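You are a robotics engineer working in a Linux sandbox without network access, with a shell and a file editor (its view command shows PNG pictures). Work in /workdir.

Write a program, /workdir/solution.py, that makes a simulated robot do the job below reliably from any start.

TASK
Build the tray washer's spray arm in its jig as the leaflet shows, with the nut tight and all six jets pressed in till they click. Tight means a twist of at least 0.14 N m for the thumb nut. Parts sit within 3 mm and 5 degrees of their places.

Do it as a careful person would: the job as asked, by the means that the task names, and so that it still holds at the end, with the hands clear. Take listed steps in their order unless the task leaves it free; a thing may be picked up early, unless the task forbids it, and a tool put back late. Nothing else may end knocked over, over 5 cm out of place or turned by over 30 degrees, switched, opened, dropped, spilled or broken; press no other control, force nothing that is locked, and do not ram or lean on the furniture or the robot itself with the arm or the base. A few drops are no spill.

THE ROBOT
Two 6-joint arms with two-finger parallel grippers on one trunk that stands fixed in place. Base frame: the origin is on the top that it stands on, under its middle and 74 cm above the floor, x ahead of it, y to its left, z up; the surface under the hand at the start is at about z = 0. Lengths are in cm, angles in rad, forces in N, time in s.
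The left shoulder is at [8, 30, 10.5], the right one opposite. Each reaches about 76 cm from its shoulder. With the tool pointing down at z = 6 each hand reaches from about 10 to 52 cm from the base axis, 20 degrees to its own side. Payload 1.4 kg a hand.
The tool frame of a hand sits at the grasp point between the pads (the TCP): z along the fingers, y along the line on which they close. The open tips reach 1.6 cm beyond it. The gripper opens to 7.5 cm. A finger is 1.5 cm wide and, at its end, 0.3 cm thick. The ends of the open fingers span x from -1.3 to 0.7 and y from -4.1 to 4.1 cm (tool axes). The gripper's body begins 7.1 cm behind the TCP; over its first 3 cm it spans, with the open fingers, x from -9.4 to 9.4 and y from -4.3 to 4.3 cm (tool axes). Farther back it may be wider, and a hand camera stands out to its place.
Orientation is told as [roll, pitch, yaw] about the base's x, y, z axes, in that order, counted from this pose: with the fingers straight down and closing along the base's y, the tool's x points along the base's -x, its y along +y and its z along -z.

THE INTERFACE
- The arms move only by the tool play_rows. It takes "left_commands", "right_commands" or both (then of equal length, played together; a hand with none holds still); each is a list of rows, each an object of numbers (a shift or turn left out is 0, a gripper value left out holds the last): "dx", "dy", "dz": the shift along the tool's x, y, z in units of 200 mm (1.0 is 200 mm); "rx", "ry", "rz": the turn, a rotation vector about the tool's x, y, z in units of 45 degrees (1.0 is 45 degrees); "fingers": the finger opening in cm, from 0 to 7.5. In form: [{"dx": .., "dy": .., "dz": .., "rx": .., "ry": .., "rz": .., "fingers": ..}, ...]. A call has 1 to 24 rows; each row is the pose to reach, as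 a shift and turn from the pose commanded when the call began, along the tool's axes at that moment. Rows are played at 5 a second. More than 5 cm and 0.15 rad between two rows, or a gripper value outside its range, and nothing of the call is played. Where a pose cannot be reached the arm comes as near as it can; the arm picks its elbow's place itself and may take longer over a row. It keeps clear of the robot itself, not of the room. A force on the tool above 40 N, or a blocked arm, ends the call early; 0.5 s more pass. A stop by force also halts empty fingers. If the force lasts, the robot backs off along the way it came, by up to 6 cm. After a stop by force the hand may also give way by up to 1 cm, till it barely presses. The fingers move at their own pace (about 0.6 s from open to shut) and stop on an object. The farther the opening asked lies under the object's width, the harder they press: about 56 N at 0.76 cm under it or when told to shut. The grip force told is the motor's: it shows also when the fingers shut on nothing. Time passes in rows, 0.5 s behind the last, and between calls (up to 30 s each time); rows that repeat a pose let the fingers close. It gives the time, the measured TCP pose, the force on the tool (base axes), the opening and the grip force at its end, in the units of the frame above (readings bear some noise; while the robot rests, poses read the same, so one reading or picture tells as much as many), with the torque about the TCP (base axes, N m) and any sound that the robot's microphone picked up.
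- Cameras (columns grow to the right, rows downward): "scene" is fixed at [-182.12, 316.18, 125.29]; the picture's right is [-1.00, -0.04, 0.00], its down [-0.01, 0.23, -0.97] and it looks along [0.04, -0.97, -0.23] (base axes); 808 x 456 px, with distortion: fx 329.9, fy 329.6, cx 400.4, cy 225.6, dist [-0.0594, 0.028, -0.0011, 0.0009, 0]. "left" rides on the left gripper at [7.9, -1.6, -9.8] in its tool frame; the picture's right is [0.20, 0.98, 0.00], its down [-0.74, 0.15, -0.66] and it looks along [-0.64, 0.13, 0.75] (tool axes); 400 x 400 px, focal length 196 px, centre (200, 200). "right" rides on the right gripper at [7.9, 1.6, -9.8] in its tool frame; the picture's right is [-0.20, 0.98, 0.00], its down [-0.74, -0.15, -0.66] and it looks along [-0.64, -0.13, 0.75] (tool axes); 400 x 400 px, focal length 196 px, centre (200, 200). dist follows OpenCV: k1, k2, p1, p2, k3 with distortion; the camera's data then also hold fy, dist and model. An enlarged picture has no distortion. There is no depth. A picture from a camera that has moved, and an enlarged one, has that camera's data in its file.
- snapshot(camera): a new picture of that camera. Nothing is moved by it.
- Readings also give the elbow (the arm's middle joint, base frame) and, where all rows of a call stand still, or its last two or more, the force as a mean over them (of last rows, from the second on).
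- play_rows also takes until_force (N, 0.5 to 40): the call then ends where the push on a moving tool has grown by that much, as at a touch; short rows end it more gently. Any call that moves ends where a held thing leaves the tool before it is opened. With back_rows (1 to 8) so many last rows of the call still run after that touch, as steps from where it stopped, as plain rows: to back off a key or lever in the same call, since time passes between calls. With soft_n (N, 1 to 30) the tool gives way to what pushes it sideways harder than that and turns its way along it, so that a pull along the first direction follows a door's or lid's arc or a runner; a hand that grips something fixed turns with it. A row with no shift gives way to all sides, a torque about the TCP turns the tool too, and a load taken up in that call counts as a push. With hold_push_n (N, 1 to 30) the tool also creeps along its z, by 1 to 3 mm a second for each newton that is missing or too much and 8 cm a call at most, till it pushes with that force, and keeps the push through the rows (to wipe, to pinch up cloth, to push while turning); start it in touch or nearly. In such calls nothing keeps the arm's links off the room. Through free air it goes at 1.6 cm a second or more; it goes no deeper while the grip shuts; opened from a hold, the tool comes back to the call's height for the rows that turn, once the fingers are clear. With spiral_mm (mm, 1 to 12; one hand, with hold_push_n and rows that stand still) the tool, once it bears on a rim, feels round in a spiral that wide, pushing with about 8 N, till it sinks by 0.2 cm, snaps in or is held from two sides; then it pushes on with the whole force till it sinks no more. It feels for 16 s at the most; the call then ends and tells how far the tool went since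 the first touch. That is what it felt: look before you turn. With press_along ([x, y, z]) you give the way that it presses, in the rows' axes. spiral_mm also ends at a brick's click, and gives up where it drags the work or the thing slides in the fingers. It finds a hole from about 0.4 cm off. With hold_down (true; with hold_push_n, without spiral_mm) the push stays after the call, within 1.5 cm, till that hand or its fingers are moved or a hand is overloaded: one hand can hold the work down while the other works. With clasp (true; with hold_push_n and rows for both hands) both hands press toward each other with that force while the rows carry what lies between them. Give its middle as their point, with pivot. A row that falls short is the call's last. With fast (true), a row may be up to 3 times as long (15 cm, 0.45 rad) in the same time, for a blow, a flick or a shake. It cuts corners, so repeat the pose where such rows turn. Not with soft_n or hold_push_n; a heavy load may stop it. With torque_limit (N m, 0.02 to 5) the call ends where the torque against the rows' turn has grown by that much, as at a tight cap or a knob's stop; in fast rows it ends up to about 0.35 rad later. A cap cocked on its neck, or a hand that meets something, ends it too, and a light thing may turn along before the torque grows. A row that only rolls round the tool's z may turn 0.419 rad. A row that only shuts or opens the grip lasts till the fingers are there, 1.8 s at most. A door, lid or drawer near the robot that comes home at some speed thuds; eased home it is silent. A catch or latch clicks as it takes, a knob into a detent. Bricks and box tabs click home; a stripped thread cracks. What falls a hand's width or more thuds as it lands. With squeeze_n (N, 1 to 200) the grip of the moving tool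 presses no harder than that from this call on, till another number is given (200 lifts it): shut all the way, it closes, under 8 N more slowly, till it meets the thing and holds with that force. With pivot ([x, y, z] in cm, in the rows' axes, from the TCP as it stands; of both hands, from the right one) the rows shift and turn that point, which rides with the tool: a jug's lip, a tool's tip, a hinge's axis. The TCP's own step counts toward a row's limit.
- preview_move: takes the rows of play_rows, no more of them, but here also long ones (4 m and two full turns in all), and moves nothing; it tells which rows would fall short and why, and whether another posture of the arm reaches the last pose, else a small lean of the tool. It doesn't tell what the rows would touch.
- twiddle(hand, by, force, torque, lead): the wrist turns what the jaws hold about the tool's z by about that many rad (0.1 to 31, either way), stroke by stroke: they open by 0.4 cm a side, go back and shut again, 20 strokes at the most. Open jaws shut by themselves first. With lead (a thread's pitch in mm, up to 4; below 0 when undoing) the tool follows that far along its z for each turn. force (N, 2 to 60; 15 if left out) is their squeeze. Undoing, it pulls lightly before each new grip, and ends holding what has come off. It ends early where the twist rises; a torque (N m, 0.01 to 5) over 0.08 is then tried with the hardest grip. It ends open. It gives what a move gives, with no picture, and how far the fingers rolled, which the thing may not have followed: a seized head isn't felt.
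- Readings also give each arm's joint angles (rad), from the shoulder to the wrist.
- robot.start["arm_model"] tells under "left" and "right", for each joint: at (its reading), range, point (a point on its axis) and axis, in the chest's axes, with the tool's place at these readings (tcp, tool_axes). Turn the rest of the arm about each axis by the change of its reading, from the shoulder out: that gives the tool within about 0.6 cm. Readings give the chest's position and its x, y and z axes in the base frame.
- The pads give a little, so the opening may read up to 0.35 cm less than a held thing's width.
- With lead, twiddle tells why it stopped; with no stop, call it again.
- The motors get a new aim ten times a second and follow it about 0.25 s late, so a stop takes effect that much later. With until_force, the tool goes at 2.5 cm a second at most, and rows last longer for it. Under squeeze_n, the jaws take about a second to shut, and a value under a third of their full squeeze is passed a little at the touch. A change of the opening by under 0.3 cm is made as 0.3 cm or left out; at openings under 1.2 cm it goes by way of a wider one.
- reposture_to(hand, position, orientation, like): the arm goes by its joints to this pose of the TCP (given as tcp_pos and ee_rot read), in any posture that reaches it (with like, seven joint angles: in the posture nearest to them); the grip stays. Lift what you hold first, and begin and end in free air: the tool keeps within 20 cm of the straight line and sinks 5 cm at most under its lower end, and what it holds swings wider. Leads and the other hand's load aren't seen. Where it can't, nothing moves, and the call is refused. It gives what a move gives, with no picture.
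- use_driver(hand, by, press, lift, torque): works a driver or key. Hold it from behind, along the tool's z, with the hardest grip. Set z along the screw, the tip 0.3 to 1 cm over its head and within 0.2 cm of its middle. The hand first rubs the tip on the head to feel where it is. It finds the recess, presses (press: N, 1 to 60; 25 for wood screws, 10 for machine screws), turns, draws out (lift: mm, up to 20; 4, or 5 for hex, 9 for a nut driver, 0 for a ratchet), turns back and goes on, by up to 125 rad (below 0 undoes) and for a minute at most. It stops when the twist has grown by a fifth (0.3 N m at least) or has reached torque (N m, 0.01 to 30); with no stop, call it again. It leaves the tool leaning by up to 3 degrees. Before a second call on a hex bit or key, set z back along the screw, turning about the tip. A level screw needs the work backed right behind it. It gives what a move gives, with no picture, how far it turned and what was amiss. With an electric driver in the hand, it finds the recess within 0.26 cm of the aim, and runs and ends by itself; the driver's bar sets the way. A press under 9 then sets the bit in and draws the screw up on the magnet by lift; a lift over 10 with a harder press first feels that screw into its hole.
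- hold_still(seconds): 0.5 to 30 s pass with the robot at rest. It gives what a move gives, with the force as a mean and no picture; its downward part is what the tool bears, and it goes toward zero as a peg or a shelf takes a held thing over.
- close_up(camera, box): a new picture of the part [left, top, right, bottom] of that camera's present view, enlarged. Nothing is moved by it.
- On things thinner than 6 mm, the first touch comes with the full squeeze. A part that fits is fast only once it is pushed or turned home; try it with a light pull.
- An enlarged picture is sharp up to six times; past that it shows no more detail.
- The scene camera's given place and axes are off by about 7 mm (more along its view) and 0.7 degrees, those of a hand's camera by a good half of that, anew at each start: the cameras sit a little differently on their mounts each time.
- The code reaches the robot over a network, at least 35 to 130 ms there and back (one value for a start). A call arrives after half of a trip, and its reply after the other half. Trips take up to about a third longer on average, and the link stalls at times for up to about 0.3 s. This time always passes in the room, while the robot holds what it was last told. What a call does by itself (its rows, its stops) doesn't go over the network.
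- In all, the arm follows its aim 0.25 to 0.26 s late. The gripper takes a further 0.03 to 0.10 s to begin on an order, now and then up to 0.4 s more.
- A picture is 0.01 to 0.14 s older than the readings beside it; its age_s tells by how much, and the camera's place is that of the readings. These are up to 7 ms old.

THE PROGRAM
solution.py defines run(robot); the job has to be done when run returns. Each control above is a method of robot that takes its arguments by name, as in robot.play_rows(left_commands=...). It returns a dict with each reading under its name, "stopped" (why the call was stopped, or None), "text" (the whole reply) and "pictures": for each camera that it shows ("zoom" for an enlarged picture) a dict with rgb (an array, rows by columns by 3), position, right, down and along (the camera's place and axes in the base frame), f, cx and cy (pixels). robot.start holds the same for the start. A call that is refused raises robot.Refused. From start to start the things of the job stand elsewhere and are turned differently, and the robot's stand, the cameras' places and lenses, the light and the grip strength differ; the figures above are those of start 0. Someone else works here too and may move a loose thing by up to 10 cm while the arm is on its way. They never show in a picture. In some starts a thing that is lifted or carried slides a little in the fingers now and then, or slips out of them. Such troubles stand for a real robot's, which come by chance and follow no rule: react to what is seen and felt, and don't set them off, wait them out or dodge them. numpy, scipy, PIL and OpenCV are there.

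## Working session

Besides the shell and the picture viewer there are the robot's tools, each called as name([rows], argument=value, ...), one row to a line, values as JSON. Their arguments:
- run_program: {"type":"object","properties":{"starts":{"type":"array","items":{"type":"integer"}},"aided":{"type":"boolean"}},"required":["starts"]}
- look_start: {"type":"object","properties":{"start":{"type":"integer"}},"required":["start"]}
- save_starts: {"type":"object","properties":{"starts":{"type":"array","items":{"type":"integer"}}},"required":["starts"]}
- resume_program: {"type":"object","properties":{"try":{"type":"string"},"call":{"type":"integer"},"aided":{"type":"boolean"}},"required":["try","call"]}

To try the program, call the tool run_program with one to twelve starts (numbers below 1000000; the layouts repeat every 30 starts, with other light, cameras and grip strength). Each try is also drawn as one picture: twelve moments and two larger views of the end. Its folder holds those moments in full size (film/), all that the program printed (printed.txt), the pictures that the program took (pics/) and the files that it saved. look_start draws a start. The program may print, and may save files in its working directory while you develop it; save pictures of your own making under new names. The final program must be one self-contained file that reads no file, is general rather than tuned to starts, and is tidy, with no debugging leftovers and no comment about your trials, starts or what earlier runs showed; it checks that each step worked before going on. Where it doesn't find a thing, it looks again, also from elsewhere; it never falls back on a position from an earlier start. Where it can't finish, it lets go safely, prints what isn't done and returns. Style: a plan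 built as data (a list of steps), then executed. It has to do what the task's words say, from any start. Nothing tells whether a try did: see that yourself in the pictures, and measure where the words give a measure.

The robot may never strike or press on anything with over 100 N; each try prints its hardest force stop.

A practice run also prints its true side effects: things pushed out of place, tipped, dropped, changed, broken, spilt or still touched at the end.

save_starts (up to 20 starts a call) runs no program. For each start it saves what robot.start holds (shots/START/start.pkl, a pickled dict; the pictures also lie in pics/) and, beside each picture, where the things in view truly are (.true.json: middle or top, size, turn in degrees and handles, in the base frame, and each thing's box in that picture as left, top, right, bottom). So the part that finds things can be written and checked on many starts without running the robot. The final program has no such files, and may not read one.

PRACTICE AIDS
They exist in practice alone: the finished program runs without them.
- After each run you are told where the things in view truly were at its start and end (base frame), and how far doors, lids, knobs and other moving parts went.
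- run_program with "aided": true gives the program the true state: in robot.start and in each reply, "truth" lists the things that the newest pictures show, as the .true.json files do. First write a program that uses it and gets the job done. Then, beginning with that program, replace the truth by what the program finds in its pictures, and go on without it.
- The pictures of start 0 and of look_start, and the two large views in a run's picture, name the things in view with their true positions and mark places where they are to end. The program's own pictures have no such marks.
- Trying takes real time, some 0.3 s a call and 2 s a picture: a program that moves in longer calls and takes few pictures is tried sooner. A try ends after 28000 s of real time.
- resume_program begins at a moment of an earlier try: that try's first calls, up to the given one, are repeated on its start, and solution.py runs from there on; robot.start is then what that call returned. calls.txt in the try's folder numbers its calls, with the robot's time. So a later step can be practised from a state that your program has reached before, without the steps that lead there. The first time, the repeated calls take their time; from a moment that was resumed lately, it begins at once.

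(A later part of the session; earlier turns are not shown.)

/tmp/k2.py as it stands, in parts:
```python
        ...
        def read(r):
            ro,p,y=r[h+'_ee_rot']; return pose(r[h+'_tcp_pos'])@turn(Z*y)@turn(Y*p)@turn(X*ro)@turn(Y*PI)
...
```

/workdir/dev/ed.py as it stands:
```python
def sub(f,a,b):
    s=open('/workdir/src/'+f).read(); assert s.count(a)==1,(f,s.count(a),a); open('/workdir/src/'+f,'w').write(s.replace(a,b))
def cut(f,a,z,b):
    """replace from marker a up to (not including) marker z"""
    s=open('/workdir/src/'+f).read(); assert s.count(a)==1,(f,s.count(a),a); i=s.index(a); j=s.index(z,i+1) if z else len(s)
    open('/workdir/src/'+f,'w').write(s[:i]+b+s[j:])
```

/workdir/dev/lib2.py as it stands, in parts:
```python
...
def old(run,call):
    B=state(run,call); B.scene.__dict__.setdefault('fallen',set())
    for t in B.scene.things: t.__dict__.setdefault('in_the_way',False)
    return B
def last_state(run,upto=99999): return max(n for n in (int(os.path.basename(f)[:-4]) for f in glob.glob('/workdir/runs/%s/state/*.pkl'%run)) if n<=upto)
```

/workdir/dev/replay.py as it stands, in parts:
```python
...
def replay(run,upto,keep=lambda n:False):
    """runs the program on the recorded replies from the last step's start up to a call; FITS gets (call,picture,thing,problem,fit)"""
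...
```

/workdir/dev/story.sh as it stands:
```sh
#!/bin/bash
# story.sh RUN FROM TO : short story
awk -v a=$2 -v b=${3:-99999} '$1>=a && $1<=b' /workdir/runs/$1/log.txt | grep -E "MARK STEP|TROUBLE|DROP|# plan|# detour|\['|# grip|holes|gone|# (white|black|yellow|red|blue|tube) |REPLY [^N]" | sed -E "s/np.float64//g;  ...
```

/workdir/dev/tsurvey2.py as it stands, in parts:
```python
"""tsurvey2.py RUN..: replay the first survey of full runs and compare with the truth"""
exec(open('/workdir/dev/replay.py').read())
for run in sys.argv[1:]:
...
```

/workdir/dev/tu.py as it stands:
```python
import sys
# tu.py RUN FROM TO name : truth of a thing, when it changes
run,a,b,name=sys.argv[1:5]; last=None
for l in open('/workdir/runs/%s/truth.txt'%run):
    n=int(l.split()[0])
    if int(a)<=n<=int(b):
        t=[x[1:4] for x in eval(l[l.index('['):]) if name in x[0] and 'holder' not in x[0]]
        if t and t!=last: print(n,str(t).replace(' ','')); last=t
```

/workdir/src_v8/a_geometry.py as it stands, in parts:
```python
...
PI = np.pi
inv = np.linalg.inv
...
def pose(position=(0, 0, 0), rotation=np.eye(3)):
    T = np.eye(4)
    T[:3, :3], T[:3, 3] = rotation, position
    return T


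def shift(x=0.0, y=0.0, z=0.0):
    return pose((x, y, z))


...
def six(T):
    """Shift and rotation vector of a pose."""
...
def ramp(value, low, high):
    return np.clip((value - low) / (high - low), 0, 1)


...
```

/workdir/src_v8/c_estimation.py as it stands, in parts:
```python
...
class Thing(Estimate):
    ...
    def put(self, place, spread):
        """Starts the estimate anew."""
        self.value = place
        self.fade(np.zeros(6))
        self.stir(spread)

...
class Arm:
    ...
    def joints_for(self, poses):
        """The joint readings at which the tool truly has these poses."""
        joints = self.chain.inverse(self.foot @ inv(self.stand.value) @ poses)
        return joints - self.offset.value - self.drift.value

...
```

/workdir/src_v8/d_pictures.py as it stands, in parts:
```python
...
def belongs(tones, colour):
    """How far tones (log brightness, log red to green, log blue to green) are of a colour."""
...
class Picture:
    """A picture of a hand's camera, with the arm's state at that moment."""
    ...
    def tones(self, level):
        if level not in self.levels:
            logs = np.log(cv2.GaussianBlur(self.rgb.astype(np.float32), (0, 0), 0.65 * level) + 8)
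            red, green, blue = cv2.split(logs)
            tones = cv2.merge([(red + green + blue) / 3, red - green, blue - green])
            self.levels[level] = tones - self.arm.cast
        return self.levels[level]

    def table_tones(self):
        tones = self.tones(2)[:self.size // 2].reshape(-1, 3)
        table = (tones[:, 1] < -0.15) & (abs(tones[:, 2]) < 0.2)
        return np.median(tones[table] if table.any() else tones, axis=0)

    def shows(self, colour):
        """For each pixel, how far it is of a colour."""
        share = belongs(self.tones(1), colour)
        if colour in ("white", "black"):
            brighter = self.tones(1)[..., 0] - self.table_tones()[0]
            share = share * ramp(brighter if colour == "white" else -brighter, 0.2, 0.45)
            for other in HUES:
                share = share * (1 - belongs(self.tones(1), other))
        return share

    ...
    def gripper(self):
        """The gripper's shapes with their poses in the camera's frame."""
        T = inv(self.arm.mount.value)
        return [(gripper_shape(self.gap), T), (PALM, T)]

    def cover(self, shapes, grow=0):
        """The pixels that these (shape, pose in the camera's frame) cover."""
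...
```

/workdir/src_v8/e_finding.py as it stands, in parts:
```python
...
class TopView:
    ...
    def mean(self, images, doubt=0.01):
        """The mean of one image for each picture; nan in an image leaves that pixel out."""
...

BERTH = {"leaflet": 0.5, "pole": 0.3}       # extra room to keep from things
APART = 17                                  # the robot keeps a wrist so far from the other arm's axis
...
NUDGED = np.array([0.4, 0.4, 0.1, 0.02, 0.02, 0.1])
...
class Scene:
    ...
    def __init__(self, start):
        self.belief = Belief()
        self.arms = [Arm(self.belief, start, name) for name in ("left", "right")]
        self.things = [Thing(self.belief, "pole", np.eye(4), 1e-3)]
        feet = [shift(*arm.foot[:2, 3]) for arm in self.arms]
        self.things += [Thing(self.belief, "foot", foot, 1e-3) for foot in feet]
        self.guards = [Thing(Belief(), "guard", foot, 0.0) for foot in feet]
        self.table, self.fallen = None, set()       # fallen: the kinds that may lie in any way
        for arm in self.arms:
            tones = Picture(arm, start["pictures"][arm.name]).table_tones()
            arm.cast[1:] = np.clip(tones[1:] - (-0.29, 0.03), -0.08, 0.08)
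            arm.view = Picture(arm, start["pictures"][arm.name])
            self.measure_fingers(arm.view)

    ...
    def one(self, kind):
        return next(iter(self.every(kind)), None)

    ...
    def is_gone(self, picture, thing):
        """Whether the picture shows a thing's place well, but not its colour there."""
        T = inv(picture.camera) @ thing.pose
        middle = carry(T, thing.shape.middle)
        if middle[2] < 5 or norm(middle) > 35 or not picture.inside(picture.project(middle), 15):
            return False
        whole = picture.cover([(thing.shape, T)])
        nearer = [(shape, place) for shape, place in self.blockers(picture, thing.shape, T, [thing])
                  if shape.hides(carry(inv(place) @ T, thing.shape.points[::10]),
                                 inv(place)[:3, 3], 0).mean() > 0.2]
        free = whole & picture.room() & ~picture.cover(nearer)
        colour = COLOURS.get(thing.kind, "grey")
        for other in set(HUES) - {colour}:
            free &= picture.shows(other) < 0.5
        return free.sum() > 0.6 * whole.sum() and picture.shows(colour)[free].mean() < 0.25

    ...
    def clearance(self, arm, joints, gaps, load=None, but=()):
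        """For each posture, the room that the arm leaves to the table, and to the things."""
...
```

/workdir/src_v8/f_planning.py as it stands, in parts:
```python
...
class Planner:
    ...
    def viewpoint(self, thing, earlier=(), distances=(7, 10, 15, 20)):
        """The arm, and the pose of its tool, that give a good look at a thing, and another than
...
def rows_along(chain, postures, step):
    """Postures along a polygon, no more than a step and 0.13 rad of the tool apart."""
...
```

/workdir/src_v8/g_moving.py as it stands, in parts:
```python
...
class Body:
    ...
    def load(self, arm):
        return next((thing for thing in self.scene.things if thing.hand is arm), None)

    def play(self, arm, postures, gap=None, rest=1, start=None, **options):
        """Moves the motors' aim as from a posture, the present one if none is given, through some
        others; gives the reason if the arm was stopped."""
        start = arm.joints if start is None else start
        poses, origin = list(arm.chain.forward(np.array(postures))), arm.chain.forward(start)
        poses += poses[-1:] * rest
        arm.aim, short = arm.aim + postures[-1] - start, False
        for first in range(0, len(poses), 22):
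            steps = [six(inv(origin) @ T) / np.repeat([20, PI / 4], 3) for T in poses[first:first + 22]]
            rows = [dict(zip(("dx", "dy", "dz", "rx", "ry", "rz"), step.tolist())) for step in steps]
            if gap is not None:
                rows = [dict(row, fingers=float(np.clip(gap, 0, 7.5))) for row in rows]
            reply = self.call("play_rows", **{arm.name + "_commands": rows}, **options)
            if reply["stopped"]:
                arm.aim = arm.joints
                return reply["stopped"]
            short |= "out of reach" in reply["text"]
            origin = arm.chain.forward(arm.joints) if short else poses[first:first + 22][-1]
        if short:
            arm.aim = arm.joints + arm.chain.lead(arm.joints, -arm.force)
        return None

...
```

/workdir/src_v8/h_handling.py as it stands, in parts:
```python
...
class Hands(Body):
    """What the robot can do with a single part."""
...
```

```bash
cd /workdir && cat > /tmp/e2.py <<'E'
exec(open('/workdir/dev/ed.py').read())
sub('g_moving.py','''            steps = [six(inv(origin) @ T) / np.repeat([20, PI / 4], 3) for T in poses[first:first + 22]]
''','''            chunk = poses[first - short:first + 22]
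            steps = [six(inv(origin) @ T) / np.repeat([20, PI / 4], 3) for T in chunk]
''')
sub('g_moving.py','''if short else poses[first:first + 22][-1]''','''if short else chunk[-1]''')
sub('d_pictures.py','''    def shows(self, colour):
        """For each pixel, how far it is of a colour."""
        share = belongs(self.tones(1), colour)
        if colour in ("white", "black"):
            brighter = self.tones(1)[..., 0] - self.table_tones()[0]
            share = share * ramp(brighter if colour == "white" else -brighter, 0.2, 0.45)
''','''    def colour_cast(self):
        """The camera's tint, as it shows on the grey fingers."""
        fingers = np.median(self.tones(2)[self.cover(self.gripper()[:1])], axis=0)
        return np.float32([0, *(fingers[1:] + 0.01)])

    def shows(self, colour):
        """For each pixel, how far it is of a colour.  From close by, black may shine as bright as
        the table."""
        share = belongs(self.tones(1), colour)
        if colour in ("white", "black"):
            brighter = self.tones(1)[..., 0] - self.table_tones()[0]
            limits = (0.2, 0.45) if colour == "white" else (0.35, -0.15) if self.enlarged else (-0.2, -0.45)
            share = share * ramp(brighter, *limits)
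''')
sub('e_finding.py','''            tones = Picture(arm, start["pictures"][arm.name]).table_tones()
            arm.cast[1:] = np.clip(tones[1:] - (-0.29, 0.03), -0.08, 0.08)
''','''            arm.cast = Picture(arm, start["pictures"][arm.name]).colour_cast()
''')
sub('e_finding.py','''        return free.sum() > 0.6 * whole.sum() and picture.shows(colour)[free].mean() < 0.25''','''        return free.sum() > 0.6 * whole.sum() and belongs(picture.tones(1), colour)[free].mean() < 0.25''')
E
python /tmp/e2.py; grep -n "def ramp" -A4 src/a_geometry.py; python dev/build.py
cat > /tmp/t7.py <<'E'
exec(open('/workdir/dev/lib2.py').read())
D=[]
for f in sorted(glob.glob('/workdir/runs/0[34][1789]_start*/log.txt')):
    run=f.split('/')[-2]
    if run<'037': continue
    B=old(run,0)
    for a in B.arms:
        fl='/workdir/runs/%s/pics/000_%s.png'%(run,a.name); J=json.load(open(fl[:-3]+'json')); J['rgb']=cv2.imread(fl)[:,:,::-1]
        a.cast=np.zeros(3,np.float32); a.mount.value=a.told_mount; a.cast=Picture(a,J).colour_cast(); D.append(np.r_[Picture(a,J).table_tones()[1:],a.gap])
D=np.array(D); print(D.mean(0),D.std(0),D.min(0),D.max(0))
E
python /tmp/t7.py
```

```text
73:def ramp(value, low, high):
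74-    return np.clip((value - low) / (high - low), 0, 1)
75-
76-
77-def swing(a, b):
2597 lines
[-0.28  0.03  7.5 ] [0.02 0.   0.01] [-0.3   0.02  7.49] [-0.22  0.04  7.52]
```

```bash
cd /workdir && cat > /tmp/e3.py <<'E'
exec(open('/workdir/dev/ed.py').read())
cut('d_pictures.py','''    def colour_cast(self):''','''    def shows(self''','''    def finger_tones(self):
        return np.median(self.tones(2)[self.cover(self.gripper()[:1])], axis=0)

''')
sub('e_finding.py','''            arm.cast = Picture(arm, start["pictures"][arm.name]).colour_cast()
            arm.view = Picture(arm, start["pictures"][arm.name])
''','''            data = start["pictures"][arm.name]
            arm.cast[1:] = Picture(arm, data).finger_tones()[1:]
            arm.cast[1:] += np.clip(Picture(arm, data).table_tones()[1:] - TABLE_TINT, -0.05, 0.05)
            arm.view = Picture(arm, data)
''')
sub('e_finding.py','''BERTH = {"leaflet"''','''TABLE_TINT = (-0.29, 0.03)                  # log red and log blue to green, where grey has none
BERTH = {"leaflet"''')
sub('d_pictures.py','''            limits = (0.2, 0.45) if colour == "white" else (0.35, -0.15) if self.enlarged else (-0.2, -0.45)
            share = share * ramp(brighter, *limits)
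''','''            black = (0.35, -0.15) if self.enlarged else (-0.2, -0.45)
            share = share * ramp(brighter, *(black if colour == "black" else (0.2, 0.45)))
''')
E
python /tmp/e3.py; python dev/build.py dev/inject.py; grep -n "not where\|does not lie as\|do not show" runs/041*/log.txt | cut -c1-150
```

```text
2616 lines
runs/041_start100/log.txt:266:254 # TROUBLE put the thumb nut on Trouble('the nut is not where it seemed to be')
runs/041_start52/log.txt:79:99 # TROUBLE set the axle into the jig's pocket Trouble('the axle is not where it seemed to be')
runs/041_start53/log.txt:574:583 # TROUBLE press a blue jet in Trouble('the blue jet is not where it seemed to be')
runs/041_start53/log.txt:915:867 # TROUBLE press a red jet in Trouble('the red jet is not where it seemed to be')
runs/041_start55/log.txt:269:271 # TROUBLE put the thumb nut on Trouble('the nut is not where it seemed to be')
runs/041_start55/log.txt:317:307 # TROUBLE put the thumb nut on Trouble('the nut is not where it seemed to be')
runs/041_start55/log.txt:338:317 # TROUBLE put the thumb nut on Trouble('the nut is not where it seemed to be')
runs/041_start56/log.txt:143:155 # TROUBLE put the bearing ring over the axle Trouble('the ring is not where it seemed to be')
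runs/041_start63/log.txt:250:258 # TROUBLE put the thumb nut on Trouble('the nut is not where it seemed to be')
runs/041_start63/log.txt:270:268 # TROUBLE put the thumb nut on Trouble('the nut is not where it seemed to be')
```

```bash
cd /workdir && rm -rf src_v8 && cp -r src src_v8
df -h /workdir | tail -1; du -sh runs
```

```text
/dev/vda        252G   12G   71G  14% /
9.4G	runs
```

run_program(starts=[74,75,76,77,78,79,80,81,82,83,84,85], aided=true)

```text
start 74: the program ran to its end; ended at 1409 s after 1050 calls; force stops 0; side effects: spray end0 on the floor; picture: runs/042_start74/film.png
truly, at the start (base frame, cm): brass axle middle [24.9, -36.9, 3.4], turned -23.0 degrees; bearing ring middle [46.8, -33.3, 0.6], turned 6.0 degrees; spray tube middle [15.4, -20.2, 1.3], turned 88.0 degrees; end stopper middle [16.8, 17.4, 1.0], turned -22.0 degrees; end stopper middle [36.6, -42.7, 1.0], turned -62.0 degrees; thumb nut middle [40.0, -13.5, 0.8], turned -169.0 degrees; blue jet middle [22.8, 2.5, 1.0], turned -3.0 degrees; blue jet middle [42.6, 22.2, 1.0], turned 70.0 degrees; blue jet middle [36.8, 21.7, 1.0], turned 10.0 degrees; blue jet middle [23.3, -10.6, 1.0], turned -37.0 degrees; red jet middle [12.4, 1.3, 1.1], turned -167.0 degrees; red jet middle [24.9, -3.8, 1.1], turned -21.0 degrees; jet holder middle [27.5, 20.0, 1.2], turned -90.0 degrees; leaflet middle [56.5, -3.7, 13.3], turned -80.0 degrees
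truly, at the end (base frame, cm): brass axle middle [32.5, -11.0, 4.6], turned -180.0 degrees; bearing ring middle [32.5, -11.0, 3.2], turned -41.0 degrees; spray tube middle [32.5, -10.9, 5.1], turned 90.0 degrees; end stopper middle [32.5, -28.1, 5.1], turned -90.0 degrees; thumb nut middle [32.5, -11.0, 7.3], turned 169.0 degrees; blue jet middle [23.2, 10.6, 1.0], turned 87.0 degrees; blue jet middle [42.6, 22.2, 1.0], turned 70.0 degrees; blue jet middle [36.8, 21.7, 1.0], turned 10.0 degrees; blue jet middle [23.3, -10.6, 1.0], turned -37.0 degrees; red jet middle [7.5, 10.0, 1.1], turned 112.0 degrees; red jet middle [26.7, -4.8, 1.1], turned -63.0 degrees; jet holder middle [27.5, 20.0, 1.2], turned -90.0 degrees
Stopped, as the stopper is not where it seemed to be. Not done: push an end stopper in; press a blue jet in; press a blue jet in; press a blue jet in; press a blue jet in; press a red jet in; press a red jet in; take the hands clear

start 75: the program ran to its end; ended at 347 s after 237 calls; force stops 0; side effects: none; picture: runs/042_start75/film.png
truly, at the start (base frame, cm): spray tube middle [40.6, -0.5, 1.3], turned 86.0 degrees; thumb nut middle [36.3, -34.1, 0.8], turned 68.0 degrees; red jet middle [43.9, 28.2, 1.1], turned 95.0 degrees; jet holder middle [27.5, 40.0, 1.2], turned -90.0 degrees; leaflet middle [60.2, 13.2, 13.3], turned -93.0 degrees
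truly, at the end (base frame, cm): bearing ring middle [6.1, 16.7, 0.6], turned -112.0 degrees; spray tube middle [40.6, -0.5, 1.3], turned 86.0 degrees; end stopper middle [22.2, -26.1, 1.0], turned -136.0 degrees; thumb nut middle [36.3, -34.1, 0.8], turned 68.0 degrees; blue jet middle [21.5, -13.1, 0.9], turned 149.0 degrees; blue jet middle [27.0, 22.4, 1.0], turned 57.0 degrees; jet holder middle [27.5, 40.0, 1.2], turned -90.0 degrees
Stopped, as there is no free way for the arm. Not done: put the bearing ring over the axle; lay the spray tube over the axle; put the thumb nut on; tighten the thumb nut; push an end stopper in; push an end stopper in; press a blue jet in; press a blue jet in; press a blue jet in; press a blue jet in; press a red jet in; press a red jet in; take the hands clear

start 76: the program ran to its end; ended at 2393 s after 1783 calls; force stops 0; side effects: none; picture: runs/042_start76/film.png
truly, at the start (base frame, cm): brass axle middle [43.1, -35.1, 3.4], turned -137.0 degrees; bearing ring middle [38.0, -22.9, 0.6], turned -58.0 degrees; spray tube middle [22.4, -12.6, 1.3], turned -91.0 degrees; end stopper middle [43.7, -13.2, 1.0], turned 90.0 degrees; blue jet middle [44.8, 23.8, 1.0], turned -21.0 degrees; blue jet middle [40.3, 12.9, 1.0], turned 120.0 degrees; red jet middle [43.4, 32.3, 1.1], turned 165.0 degrees; jet holder middle [27.5, 30.0, 1.2], turned -90.0 degrees; leaflet middle [58.2, 9.6, 13.3], turned -90.0 degrees
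truly, at the end (base frame, cm): brass axle middle [32.5, -1.0, 4.6], turned 90.0 degrees; bearing ring middle [32.6, -1.0, 3.2], turned 72.0 degrees; spray tube middle [32.5, -1.0, 5.1], turned -90.0 degrees; end stopper middle [32.5, -18.2, 5.1], turned -90.0 degrees; thumb nut middle [32.5, -1.0, 7.3], turned 132.0 degrees; blue jet middle [32.5, -6.5, 6.9], turned -72.0 degrees; blue jet middle [32.5, -11.5, 6.9], turned 159.0 degrees; red jet middle [32.5, -17.2, 6.5], turned 117.0 degrees; jet holder middle [27.5, 30.0, 1.2], turned -90.0 degrees
The spray arm is built.

start 77: the program ran to its end; ended at 2927 s after 2263 calls; force stops 0; side effects: none; picture: runs/042_start77/film.png
truly, at the start (base frame, cm): brass axle middle [46.8, -34.7, 3.4], turned -110.0 degrees; spray tube middle [25.6, -8.4, 1.3], turned 95.0 degrees; end stopper middle [43.3, 26.6, 1.0], turned 98.0 degrees; blue jet middle [28.2, 38.0, 1.0], turned 47.0 degrees; blue jet middle [45.0, -8.0, 1.0], turned -53.0 degrees; blue jet middle [43.4, 19.7, 1.0], turned -112.0 degrees; red jet middle [37.9, 21.2, 1.1], turned -130.0 degrees; jet holder middle [27.5, 25.0, 1.2], turned -90.0 degrees; leaflet middle [61.9, -1.6, 13.3], turned -89.0 degrees
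truly, at the end (base frame, cm): brass axle middle [32.5, -6.0, 4.6], turned 0.0 degrees; bearing ring middle [32.6, -6.0, 3.2], turned 172.0 degrees; spray tube middle [32.5, -6.0, 5.1], turned 90.0 degrees; end stopper middle [32.5, 11.2, 5.1], turned 90.0 degrees; end stopper middle [32.6, -23.2, 5.1], turned -91.0 degrees; thumb nut middle [32.5, -6.0, 7.3], turned 150.0 degrees; blue jet middle [32.5, -0.5, 6.9], turned 160.0 degrees; blue jet middle [32.5, -16.5, 6.9], turned -30.0 degrees; blue jet middle [32.5, 4.5, 6.9], turned -143.0 degrees; blue jet middle [32.5, -11.5, 6.9], turned 53.0 degrees; red jet middle [32.5, 10.2, 6.4], turned 45.0 degrees; red jet middle [32.6, -22.2, 6.5], turned -149.0 degrees; jet holder middle [27.5, 25.0, 1.2], turned -90.0 degrees
The spray arm is built.

start 78: the program ran to its end; ended at 2514 s after 1829 calls; force stops 0; side effects: none; picture: runs/042_start78/film.png
truly, at the start (base frame, cm): brass axle middle [42.6, -8.7, 3.4], turned -160.0 degrees; bearing ring middle [19.7, -28.1, 0.6], turned -17.0 degrees; spray tube middle [16.3, -6.6, 1.3], turned -62.0 degrees; end stopper middle [41.8, 14.8, 1.0], turned -43.0 degrees; end stopper middle [42.4, -24.5, 1.0], turned 130.0 degrees; thumb nut middle [37.2, -39.2, 0.8], turned 111.0 degrees; blue jet middle [39.3, 6.3, 1.0], turned -105.0 degrees; blue jet middle [41.5, 31.6, 1.0], turned 66.0 degrees; blue jet middle [35.1, 12.1, 1.0], turned 26.0 degrees; blue jet middle [34.0, -17.1, 2.2], turned 91.0 degrees; red jet middle [20.3, 33.9, 1.1], turned 64.0 degrees; red jet middle [49.8, 30.5, 1.1], turned 61.0 degrees; jet holder middle [27.5, 25.0, 1.2], turned -90.0 degrees; leaflet middle [58.2, -5.2, 13.3], turned -90.0 degrees
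truly, at the end (base frame, cm): brass axle middle [32.5, -6.0, 4.6], turned 90.0 degrees; bearing ring middle [32.6, -5.9, 3.2], turned 92.0 degrees; spray tube middle [32.5, -6.0, 5.1], turned -90.0 degrees; end stopper middle [32.6, 11.2, 5.1], turned 90.0 degrees; end stopper middle [32.5, -23.2, 5.1], turned -90.0 degrees; thumb nut middle [32.5, -6.0, 7.3], turned -98.0 degrees; blue jet middle [32.6, 4.5, 7.0], turned 52.0 degrees; blue jet middle [32.5, -16.5, 6.9], turned -136.0 degrees; blue jet middle [32.6, -0.5, 6.9], turned -4.0 degrees; blue jet middle [32.5, -11.5, 7.0], turned 121.0 degrees; red jet middle [32.6, 10.2, 6.5], turned -70.0 degrees; red jet middle [32.5, -22.2, 6.5], turned 92.0 degrees; jet holder middle [27.5, 25.0, 1.2], turned -90.0 degrees
The spray arm is built.

start 79: the program ran to its end; ended at 2346 s after 1640 calls; force stops 0; side effects: none; picture: runs/042_start79/film.png
truly, at the start (base frame, cm): bearing ring middle [33.2, -35.0, 0.6], turned 29.0 degrees; spray tube middle [23.3, 1.4, 1.3], turned -93.0 degrees; end stopper middle [31.5, 23.2, 1.0], turned 166.0 degrees; end stopper middle [34.8, -22.3, 1.0], turned -163.0 degrees; red jet middle [37.2, 42.3, 1.1], turned -20.0 degrees; jet holder middle [27.5, 35.0, 1.2], turned -90.0 degrees; leaflet middle [57.5, 5.1, 13.3], turned -86.0 degrees
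truly, at the end (base frame, cm): brass axle middle [32.5, 4.0, 4.6], turned 90.0 degrees; bearing ring middle [32.5, 4.0, 3.2], turned -77.0 degrees; spray tube middle [32.5, 4.0, 5.1], turned -90.0 degrees; end stopper middle [32.5, 21.2, 5.1], turned 90.0 degrees; end stopper middle [32.5, -13.2, 5.1], turned -90.0 degrees; thumb nut middle [32.5, 4.0, 7.3], turned 102.0 degrees; blue jet middle [32.5, 9.5, 6.9], turned -59.0 degrees; blue jet middle [32.5, -1.5, 6.9], turned -143.0 degrees; red jet middle [32.5, -12.2, 6.4], turned -82.0 degrees; jet holder middle [27.5, 35.0, 1.2], turned -90.0 degrees
The spray arm is built.

start 80: the program ran to its end; ended at 3225 s after 2497 calls; force stops 0; side effects: none; picture: runs/042_start80/film.png
truly, at the start (base frame, cm): brass axle middle [13.0, 0.2, 3.4], turned -167.0 degrees; bearing ring middle [44.2, -15.4, 0.6], turned 0.0 degrees; spray tube middle [18.2, 26.4, 1.3], turned 95.0 degrees; end stopper middle [51.6, 47.4, 1.0], turned -123.0 degrees; end stopper middle [31.2, -7.0, 1.0], turned -114.0 degrees; thumb nut middle [27.3, 0.0, 0.8], turned 0.0 degrees; blue jet middle [38.9, 47.2, 1.0], turned 166.0 degrees; blue jet middle [33.8, 60.6, 1.0], turned 151.0 degrees; blue jet middle [16.4, 54.2, 1.0], turned 49.0 degrees; red jet middle [26.1, 64.6, 1.1], turned -34.0 degrees; red jet middle [38.9, 26.9, 1.1], turned 127.0 degrees; leaflet middle [58.0, 16.1, 13.3], turned -86.0 degrees; jet holder middle [27.5, 50.0, 1.2], turned -90.0 degrees
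truly, at the end (base frame, cm): brass axle middle [32.5, 19.0, 4.6], turned 0.0 degrees; bearing ring middle [32.5, 19.1, 3.2], turned -153.0 degrees; spray tube middle [32.5, 19.1, 5.1], turned -90.0 degrees; end stopper middle [32.5, 36.3, 5.1], turned 90.0 degrees; end stopper middle [32.6, 1.9, 5.1], turned -90.0 degrees; thumb nut middle [32.5, 19.0, 7.3], turned 51.0 degrees; blue jet middle [32.5, 13.6, 6.9], turned -166.0 degrees; blue jet middle [32.5, 24.6, 6.9], turned -38.0 degrees; blue jet middle [32.6, 8.6, 6.9], turned -159.0 degrees; blue jet middle [32.5, 29.6, 6.9], turned 165.0 degrees; red jet middle [59.4, 80.0, 1.1], turned 41.0 degrees; red jet middle [32.6, 2.9, 6.4], turned -93.0 degrees; jet holder middle [27.5, 50.0, 1.2], turned -90.0 degrees
Stopped, as no hand can take the red jet. Not done: press a red jet in; take the hands clear

start 81: the program ran to its end; ended at 1062 s after 908 calls; force stops 0; side effects: none; picture: runs/042_start81/film.png
truly, at the start (base frame, cm): bearing ring middle [42.2, -32.7, 0.6], turned -94.0 degrees; spray tube middle [21.4, -24.4, 1.3], turned -84.0 degrees; blue jet middle [34.5, 12.0, 1.0], turned 129.0 degrees; blue jet middle [34.6, -27.3, 2.2], turned -77.0 degrees; red jet middle [51.9, 16.8, 1.1], turned -98.0 degrees; leaflet middle [59.4, -18.1, 13.3], turned -82.0 degrees; jet holder middle [27.5, 10.0, 1.2], turned -90.0 degrees
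truly, at the end (base frame, cm): brass axle middle [32.5, -21.0, 4.6], turned -2.0 degrees; bearing ring middle [32.5, -21.0, 3.2], turned 140.0 degrees; spray tube middle [32.5, -21.0, 5.1], turned 90.0 degrees; end stopper middle [12.2, -44.4, 1.0], turned 61.0 degrees; blue jet middle [44.1, -40.5, 1.0], turned -31.0 degrees; jet holder middle [27.5, 10.0, 1.2], turned -90.0 degrees
Stopped, as the nut is not on its thread. Not done: tighten the thumb nut; push an end stopper in; push an end stopper in; press a blue jet in; press a blue jet in; press a blue jet in; press a blue jet in; press a red jet in; press a red jet in; take the hands clear

start 82: the program ran to its end; ended at 311 s after 182 calls; force stops 0; side effects: none; picture: runs/042_start82/film.png
truly, at the start (base frame, cm): brass axle middle [10.6, -6.7, 3.4], turned 78.0 degrees; bearing ring middle [38.3, -10.6, 0.6], turned 83.0 degrees; spray tube middle [16.1, 1.9, 1.3], turned -91.0 degrees; end stopper middle [35.2, 15.8, 1.0], turned -141.0 degrees; red jet middle [39.7, 25.8, 1.1], turned 49.0 degrees; red jet middle [38.3, 32.0, 1.1], turned -111.0 degrees; jet holder middle [22.5, 35.0, 1.2], turned -90.0 degrees; leaflet middle [55.4, 8.7, 13.3], turned -89.0 degrees
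truly, at the end (base frame, cm): brass axle middle [18.8, -4.6, 2.5], turned 19.0 degrees; bearing ring middle [38.3, -10.6, 0.6], turned 83.0 degrees; spray tube middle [15.7, 1.9, 1.3], turned -92.0 degrees; end stopper middle [35.2, 15.8, 1.0], turned -141.0 degrees; end stopper middle [15.5, -35.8, 1.0], turned -37.0 degrees; blue jet middle [36.2, 40.7, 1.0], turned -30.0 degrees; blue jet middle [14.5, 44.0, 1.0], turned -89.0 degrees; blue jet middle [20.2, 2.3, 0.9], turned 147.0 degrees; red jet middle [38.3, 32.0, 1.1], turned -111.0 degrees; jet holder middle [22.5, 35.0, 1.2], turned -90.0 degrees
Stopped, as the stopper is not where it seemed to be. Not done: set the axle into the jig's pocket; put the bearing ring over the axle; lay the spray tube over the axle; put the thumb nut on; tighten the thumb nut; push an end stopper in; push an end stopper in; press a blue jet in; press a blue jet in; press a blue jet in; press a blue jet in; press a red jet in; press a red jet in; take the hands clear

start 83: the program ran to its end; ended at 2609 s after 1920 calls; force stops 0; side effects: none; picture: runs/042_start83/film.png
truly, at the start (base frame, cm): bearing ring middle [54.1, -53.9, 0.6], turned -145.0 degrees; spray tube middle [17.2, -19.6, 1.3], turned -85.0 degrees; end stopper middle [29.6, 27.0, 1.0], turned 88.0 degrees; end stopper middle [41.5, -49.4, 1.0], turned 68.0 degrees; thumb nut middle [44.0, -31.0, 0.8], turned 132.0 degrees; blue jet middle [44.7, -14.9, 1.0], turned -107.0 degrees; blue jet middle [32.9, -14.7, 2.2], turned 177.0 degrees; blue jet middle [45.9, -10.9, 1.0], turned 3.0 degrees; leaflet middle [58.8, -18.8, 13.3], turned -91.0 degrees; jet holder middle [27.5, 10.0, 1.2], turned -90.0 degrees
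truly, at the end (base frame, cm): brass axle middle [32.5, -21.0, 4.6], turned -180.0 degrees; bearing ring middle [32.5, -21.0, 3.2], turned 130.0 degrees; spray tube middle [32.5, -21.0, 5.1], turned -90.0 degrees; end stopper middle [32.5, -38.2, 5.1], turned -90.0 degrees; blue jet middle [32.5, -31.5, 6.9], turned 60.0 degrees; red jet middle [32.5, -37.2, 6.4], turned 59.0 degrees; red jet middle [32.4, -4.8, 6.4], turned 90.0 degrees; jet holder middle [27.5, 10.0, 1.2], turned -90.0 degrees
The spray arm is built.

start 84: the program ran to its end; ended at 2323 s after 1629 calls; force stops 1, the hardest at 40 N; side effects: none; picture: runs/042_start84/film.png
truly, at the start (base frame, cm): brass axle middle [35.7, -13.4, 3.4], turned 150.0 degrees; spray tube middle [10.6, -13.9, 1.3], turned 160.0 degrees; end stopper middle [35.7, -35.0, 1.0], turned 128.0 degrees; red jet middle [34.2, 16.7, 1.1], turned -174.0 degrees; red jet middle [36.9, 23.7, 1.1], turned -115.0 degrees; jet holder middle [22.5, 35.0, 1.2], turned -90.0 degrees; leaflet middle [53.5, -4.0, 13.3], turned -93.0 degrees
truly, at the end (base frame, cm): spray tube middle [27.6, 4.0, 5.1], turned -90.0 degrees; end stopper middle [27.6, 21.2, 5.1], turned 90.0 degrees; blue jet middle [11.0, 26.7, 0.9], turned -125.0 degrees; red jet middle [36.9, 23.7, 1.1], turned -115.0 degrees; jet holder middle [22.6, 35.1, 1.2], turned -90.0 degrees
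Stopped, as no hand can take the blue jet. Not done: press a blue jet in; press a red jet in; press a red jet in; take the hands clear

start 85: the program ran to its end; ended at 3142 s after 2227 calls; force stops 0; side effects: none; picture: runs/042_start85/film.png
truly, at the start (base frame, cm): brass axle middle [39.0, -41.1, 3.4], turned -92.0 degrees; bearing ring middle [34.1, -33.7, 0.6], turned -46.0 degrees; spray tube middle [23.1, -14.8, 1.3], turned -95.0 degrees; blue jet middle [43.5, 12.1, 1.0], turned 20.0 degrees; red jet middle [42.6, 23.3, 1.1], turned -111.0 degrees; jet holder middle [27.5, 20.0, 1.2], turned -90.0 degrees; leaflet middle [59.1, -15.4, 13.3], turned -96.0 degrees
truly, at the end (base frame, cm): brass axle middle [32.5, -11.0, 4.6], turned 90.0 degrees; bearing ring middle [32.5, -10.9, 3.2], turned -105.0 degrees; spray tube middle [32.5, -11.0, 5.1], turned -90.0 degrees; end stopper middle [32.4, 6.2, 5.1], turned 90.0 degrees; thumb nut middle [32.5, -11.0, 7.3], turned 158.0 degrees; blue jet middle [32.4, -0.5, 6.9], turned -156.0 degrees; blue jet middle [32.5, -5.5, 6.9], turned 30.0 degrees; red jet middle [32.4, 5.2, 6.5], turned 160.0 degrees; jet holder middle [27.5, 20.0, 1.2], turned -90.0 degrees
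A stopper is in its hole, but it may not be all the way home.
The spray arm is built.
```

```bash
cd /workdir && echo 74; bash dev/story.sh 042_start74 700 | head -40; echo 75; bash dev/story.sh 042_start75 150 | head -30
```

```text
74
742 MARK STEP 8 push an end stopper in
765 ['axle1 0.00 270']
765 yellow [73.6 42.8 1. ] 0.4 axle 0.00
765 ['axle1 0.31 239', 'axle1 0.29 300', 'stopper4 0.23 239', 'stopper0 0.23 90']
765 yellow [73.2 48. 1. ] 0.36 axle 0.31
765 ['axle1 0.30 255', 'axle1 0.30 300', 'axle1 0.23 210', 'stopper0 0.17 119']
765 yellow [73.2 46.8 1. ] 0.36 axle 0.30
765 ['axle1 0.23 239']
765 yellow [73.2 44. 1. ] 0.34 axle 0.23
765 ['axle1 0.28 239', 'axle1 0.16 300']
765 yellow [73.2 45.6 1. ] 0.33 axle 0.28
765 ['axle1 0.00 270']
765 yellow [73.6 41.6 1. ] 0.18 axle 0.00
765 ['axle1 0.25 255', 'axle1 0.07 315']
765 yellow [73.6 39.6 1. ] 0.17 axle 0.25
788 ['stopper0 0.34 285', 'stopper2 0.33 105', 'stopper3 0.32 285', 'axle1 0.31 90']
788 yellow [-10. -69.6 1. ] 0.97 stopper 0.34
788 ['axle1 0.28 90', 'stopper0 0.25 285', 'stopper2 0.20 105', 'axle1 0.20 285']
788 yellow [-10. -65.2 1. ] 0.97 axle 0.28
788 ['axle1 0.33 285', 'axle1 0.28 75', 'stopper1 0.27 105', 'stopper1 0.27 285']
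788 yellow [-10. -67.6 1. ] 0.97 axle 0.33
788 ['axle1 0.24 75', 'stopper3 0.22 285', 'axle1 0.21 285', 'stopper0 0.20 285']
788 yellow [-10. -63.2 1. ] 0.97 axle 0.24
788 ['axle0 0.28 0', 'stopper4 0.26 14', 'stopper0 0.24 285', 'stopper4 0.23 90']
788 yellow [-10. -60. 1.] 0.97 axle 0.28
788 ['stopper3 0.25 285', 'stopper0 0.24 285', 'stopper4 0.24 0', 'stopper4 0.24 180']
788 yellow [-10. -61.2 1. ] 0.97 stopper 0.25
788 ['axle1 0.29 75', 'stopper0 0.25 285', 'stopper3 0.24 180', 'stopper3 0.21 285']
788 yellow [-10.4 -66.4 1. ] 0.97 axle 0.29
788 ['stopper4 0.28 0', 'stopper4 0.27 180', 'stopper4 0.22 75', 'axle0 0.20 0']
788 yellow [-10.8 -58.8 1. ] 0.86 stopper 0.28
788 ['stopper3 0.25 285', 'axle1 0.23 75', 'stopper1 0.23 285', 'stopper2 0.23 105']
788 yellow [-8.8 -61.6 1. ] 0.27 stopper 0.25
788 ['axle1 0.27 90', 'stopper2 0.23 105', 'axle1 0.23 285', 'stopper0 0.22 285']
788 yellow [-8.8 -64. 1. ] 0.26 axle 0.27
788 ['stopper0 0.23 285', 'axle1 0.22 90', 'axle1 0.20 285', 'stopper3 0.20 285']
788 yellow [-8.8 -62.8 1. ] 0.25 stopper 0.23
788 ['stopper4 0.27 0', 'stopper4 0.26 180', 'stopper1 0.24 270', 'stopper0 0.24 285']
788 yellow [-8.8 -59.6 1. ] 0.22 stopper 0.27
809 ['axle1 0.45 210', 'stopper4 0.37 59', 'stopper4 0.37 239', 'axle1 0.36 0']
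75
160 grip axle 1.50 1.60 [-0.01 0.04 -0.03 0. 0. -0.01]
162 DROP axle 1 9
166 T 'let go for practice')
168 gone stopper [15.67 -5.63 2.52]
168 ['axle0 0.75 59', 'axle0 0.40 14', 'stopper0 0.36 344', 'stopper0 0.33 300']
168 yellow [12.8 11.2 1. ] 0.99 axle 0.75
172 ['axle0 0.74 59', 'axle0 0.57 0', 'stopper4 0.35 45', 'stopper4 0.28 150']
175 ['axle0 0.77 59', 'axle0 0.33 0', 'stopper0 0.29 255', 'stopper4 0.25 45']
175 plan axle 0 [13.92 10.84 3.4 ] home 0.00 direct 0.00
186 grip axle 1.50 1.60 [-0.06 0.04 -0.08 -0. -0. 0. ]
212 MARK STEP 3 put the bearing ring over the axle
216 ['ring0 0.87 0', 'ring1 0.25 224', 'ring1 0.14 45']
216 plan ring 0 [18.24 2.62 0.6 ] home 0.11 direct 0.11
223 grip ring 3.13 3.40 [-0.04 0.01 -0.08 -0. -0.01 -0. ]
225 DROP ring 3 8
227 REPLY None ['heard: thud']
229 T 'let go for practice')
234 gone blue jet [20.35 10.3 0.95]
234 ['ring0 0.84 0', 'ring1 0.40 135', 'ring1 0.35 315', 'ring1 0.22 90']
234 white [6. 17.2 1. ] 0.44 ring 0.84
234 ['blue jet0 0.64 300', 'blue jet0 0.54 165', 'blue jet0 0.54 119', 'blue jet2 0.51 59']
234 blue [27.2 22. 1. ] 0.98 blue jet 0.64
234 T 'there is no free way for the arm')
235 T 'there is no free way for the arm')
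235 T 'there is no free way for the arm')
235 T 'there is no free way for the arm')
235 T 'there is no free way for the arm')
235 T 'there is no free way for the arm')
235 T 'there is no free way for the arm')
235 T 'there is no free way for the arm')
```

```bash
cd /workdir && bash dev/story.sh 042_start74 560 745 | grep -v "\['" | head -30; python dev/tu.py 042_start74 600 760 "end stopper" | head; awk '$1>=225 && $1<=237' runs/042_start75/log.txt | grep -v "  fit" | cut -c1-150 | head -20; grep -E "^(233|235) " runs/042_start75/replies.txt | grep -oE "(left|right)_(tcp_pos|joint angles): [^|]*"
```

```text
574 REPLY stopped in row 20 (right hand): the torque grew by the amount asked; the commanded pose is now the m
583 MARK STEP 7 push an end stopper in
583 plan stopper 0 [16.97 17.2 0.94] home 0.49 direct 1.58
595 grip stopper 2.53 2.56 [0.08 0.2 -0.1 -0.01 -0. -0. ]
597 DROP stopper 25 32
602 T 'let go for practice')
623 yellow [73.6 40. 1. ] 0.4 axle 0.31
623 yellow [73.6 41.2 1. ] 0.35 axle 0.29
623 yellow [73.6 38.8 1. ] 0.31 axle 0.33
623 yellow [73.6 37.6 1. ] 0.26 axle 0.37
623 yellow [73.6 42.8 1. ] 0.24 axle 0.15
623 yellow [73.2 44.4 1. ] 0.22 stopper 0.31
623 blue [23.2 10.4 1. ] 1.0 blue jet 0.85
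644 yellow [-4.8 -73.6 1. ] 0.96 stopper 0.54
644 plan stopper 0 [36.59 -42.76 0.93] home 0.49 direct 0.56
655 grip stopper 2.53 2.56 [-0.07 0.04 -0.02 -0.01 -0. -0. ]
658 DROP stopper 2 4
662 T 'let go for practice')
664 yellow [35.2 -39.2 1. ] 1.0 stopper 0.71
669 T 'the stopper is not where it seemed to be')
680 T 'the axle is not where it seemed to be')
689 plan stopper 0 [35.23 -37.94 0.9 ] home 0.49 direct 0.49
699 grip stopper 2.54 2.56 [-0.16 0.31 -0.04 -0.01 -0.01 -0. ]
742 MARK STEP 8 push an end stopper in
600 [[[94.2,-63.1,-71.2],-100.0,125],[[36.6,-42.7,1.0],-62.0,0]]
601 [[[138.7,-105.5,-72.8],175.0,90],[[36.6,-42.7,1.0],-62.0,0]]
655 [[[138.7,-105.5,-72.8],175.0,90],[[36.5,-42.7,1.0],-62.0,0]]
656 [[[138.7,-105.5,-72.8],175.0,90],[[36.6,-42.8,3.7],-62.0,1]]
657 [[[138.7,-105.5,-72.8],175.0,90],[[36.6,-42.8,4.5],-62.0,0]]
659 [[[138.7,-105.5,-72.8],175.0,90],[[34.8,-37.8,5.7],-76.0,0]]
660 [[[138.7,-105.5,-72.8],175.0,90],[[35.3,-38.0,1.0],-57.0,0]]
699 [[[138.7,-105.5,-72.8],175.0,90],[[34.9,-38.1,1.0],-60.0,0]]
700 [[[138.7,-105.5,-72.8],175.0,90],[[35.2,-38.2,3.8],-60.0,0]]
701 [[[138.7,-105.5,-72.8],175.0,90],[[35.0,-38.1,4.4],-60.0,0]]
225 # route 1.20 0 2 [0.99 1.45]
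225 # DROP ring 3 8
227 REPLY None ['heard: thud']
229 # TROUBLE put the bearing ring over the axle Trouble('let go for practice')
229 # route 2.80 0 2 [5. 5.]
231 # route 3.00 0 2 [5. 5.]
234 # gone blue jet [20.35 10.3   0.95]
234 #    ['ring0 0.84 0', 'ring1 0.40 135', 'ring1 0.35 315', 'ring1 0.22 90']
234 # white [ 6.  17.2  1. ] 0.44 ring 0.84
234 #    ['blue jet0 0.64 300', 'blue jet0 0.54 165', 'blue jet0 0.54 119', 'blue jet2 0.51 59']
234 # blue [27.2 22.   1. ] 0.98 blue jet 0.64
234 # seats [0.11] [0]
234 # route 479.00 149 3 [5.   1.72]
234 # TROUBLE put the bearing ring over the axle Trouble('there is no free way for the arm')
235 # seats [0.11] [0]
235 # route 478.80 149 3 [5.   1.72]
235 # TROUBLE put the bearing ring over the axle Trouble('there is no free way for the arm')
235 # seats [0.11] [0]
235 # route 478.80 149 3 [5.   1.72]
235 # TROUBLE put the bearing ring over the axle Trouble('there is no free way for the arm')
left_tcp_pos: [19.3, 44.98, 15.02] 
left_joint angles: [-0.841, -0.103, 0.0, 1.822, 1.421, 1.574, 0.003] 
right_tcp_pos: [29.44, 4.03, 16.05] 
right_joint angles: [0.932, 0.494, 0.0, 1.052, 1.335, 1.356, -0.501] 
left_tcp_pos: [19.3, 44.96, 15.01] 
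left_joint angles: [-0.841, -0.103, 0.0, 1.824, 1.421, 1.574, 0.003] 
right_tcp_pos: [29.44, 4.04, 16.06] 
right_joint angles: [0.932, 0.494, 0.0, 1.052, 1.335, 1.356, -0.501] 
```

```bash
cd /workdir && cat > /tmp/t8.py <<'E'
exec(open('/workdir/dev/replay.py').read())
say=lambda *a:0
import types
Hands.approach_=Hands.approach
run='042_start75'
B=old(run,last_state(run,234)); sc=B.scene
for t in sc.things: print(t.kind,t.middle)
ring=sc.one('ring'); ring.put(shift(6.1,16.7,0),NUDGED)
arm=B.arms[1]; arm.joints=np.array([0.932, 0.494, 1.052, 1.335, 1.356, -0.501])
B.arms[0].joints=np.array([-0.841, -0.103, 1.822, 1.421, 1.574, 0.003])
a,tool=B.planner.viewpoint(ring); q=a.joints_for(tool); print(a.name,tool[:3,3],q,a.chain.range)
path=rows_along(a.chain,[a.joints,q],2.5); print(np.min(sc.clearance(a,path,6.),axis=0))
E
python /tmp/t8.py
```

```text
pole [ 0.   0.  22.5]
foot [ 5.24 30.51  7.5 ]
foot [  6.08 -29.15   7.5 ]
jig [32.54  8.88  2.65]
tube [40.75 -0.58  1.3 ]
holder [27.48 39.96  1.14]
leaflet [60.11 13.3  13.38]
stopper [22.42 21.83  0.94]
stopper [ 22.21 -26.24   0.94]
ring [18.39  2.32  0.6 ]
nut [ 36.31 -34.29   0.8 ]
blue jet [18.41 42.59  0.95]
blue jet [20.35 10.3   0.95]
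blue jet [14.74 37.54  0.95]
blue jet [ 21.8  -13.12   0.96]
red jet [15.71 20.96  1.1 ]
red jet [43.43 28.36  1.1 ]
axle [32.55  8.93  4.68]
left [10.9  14.71  5.53] [0.86 0.28 2.07 1.38 1.34 0.35] [[-2.58  3.02]
 [-1.54  2.06]
 [ 0.03  3.05]
 [-1.54  1.54]
 [ 0.03  3.11]
 [-2.06  2.06]]
[5.   5.   5.   5.   5.   5.   5.   5.   5.   5.   5.   5.   2.43 1.64 2.45 2.8  1.93]
```

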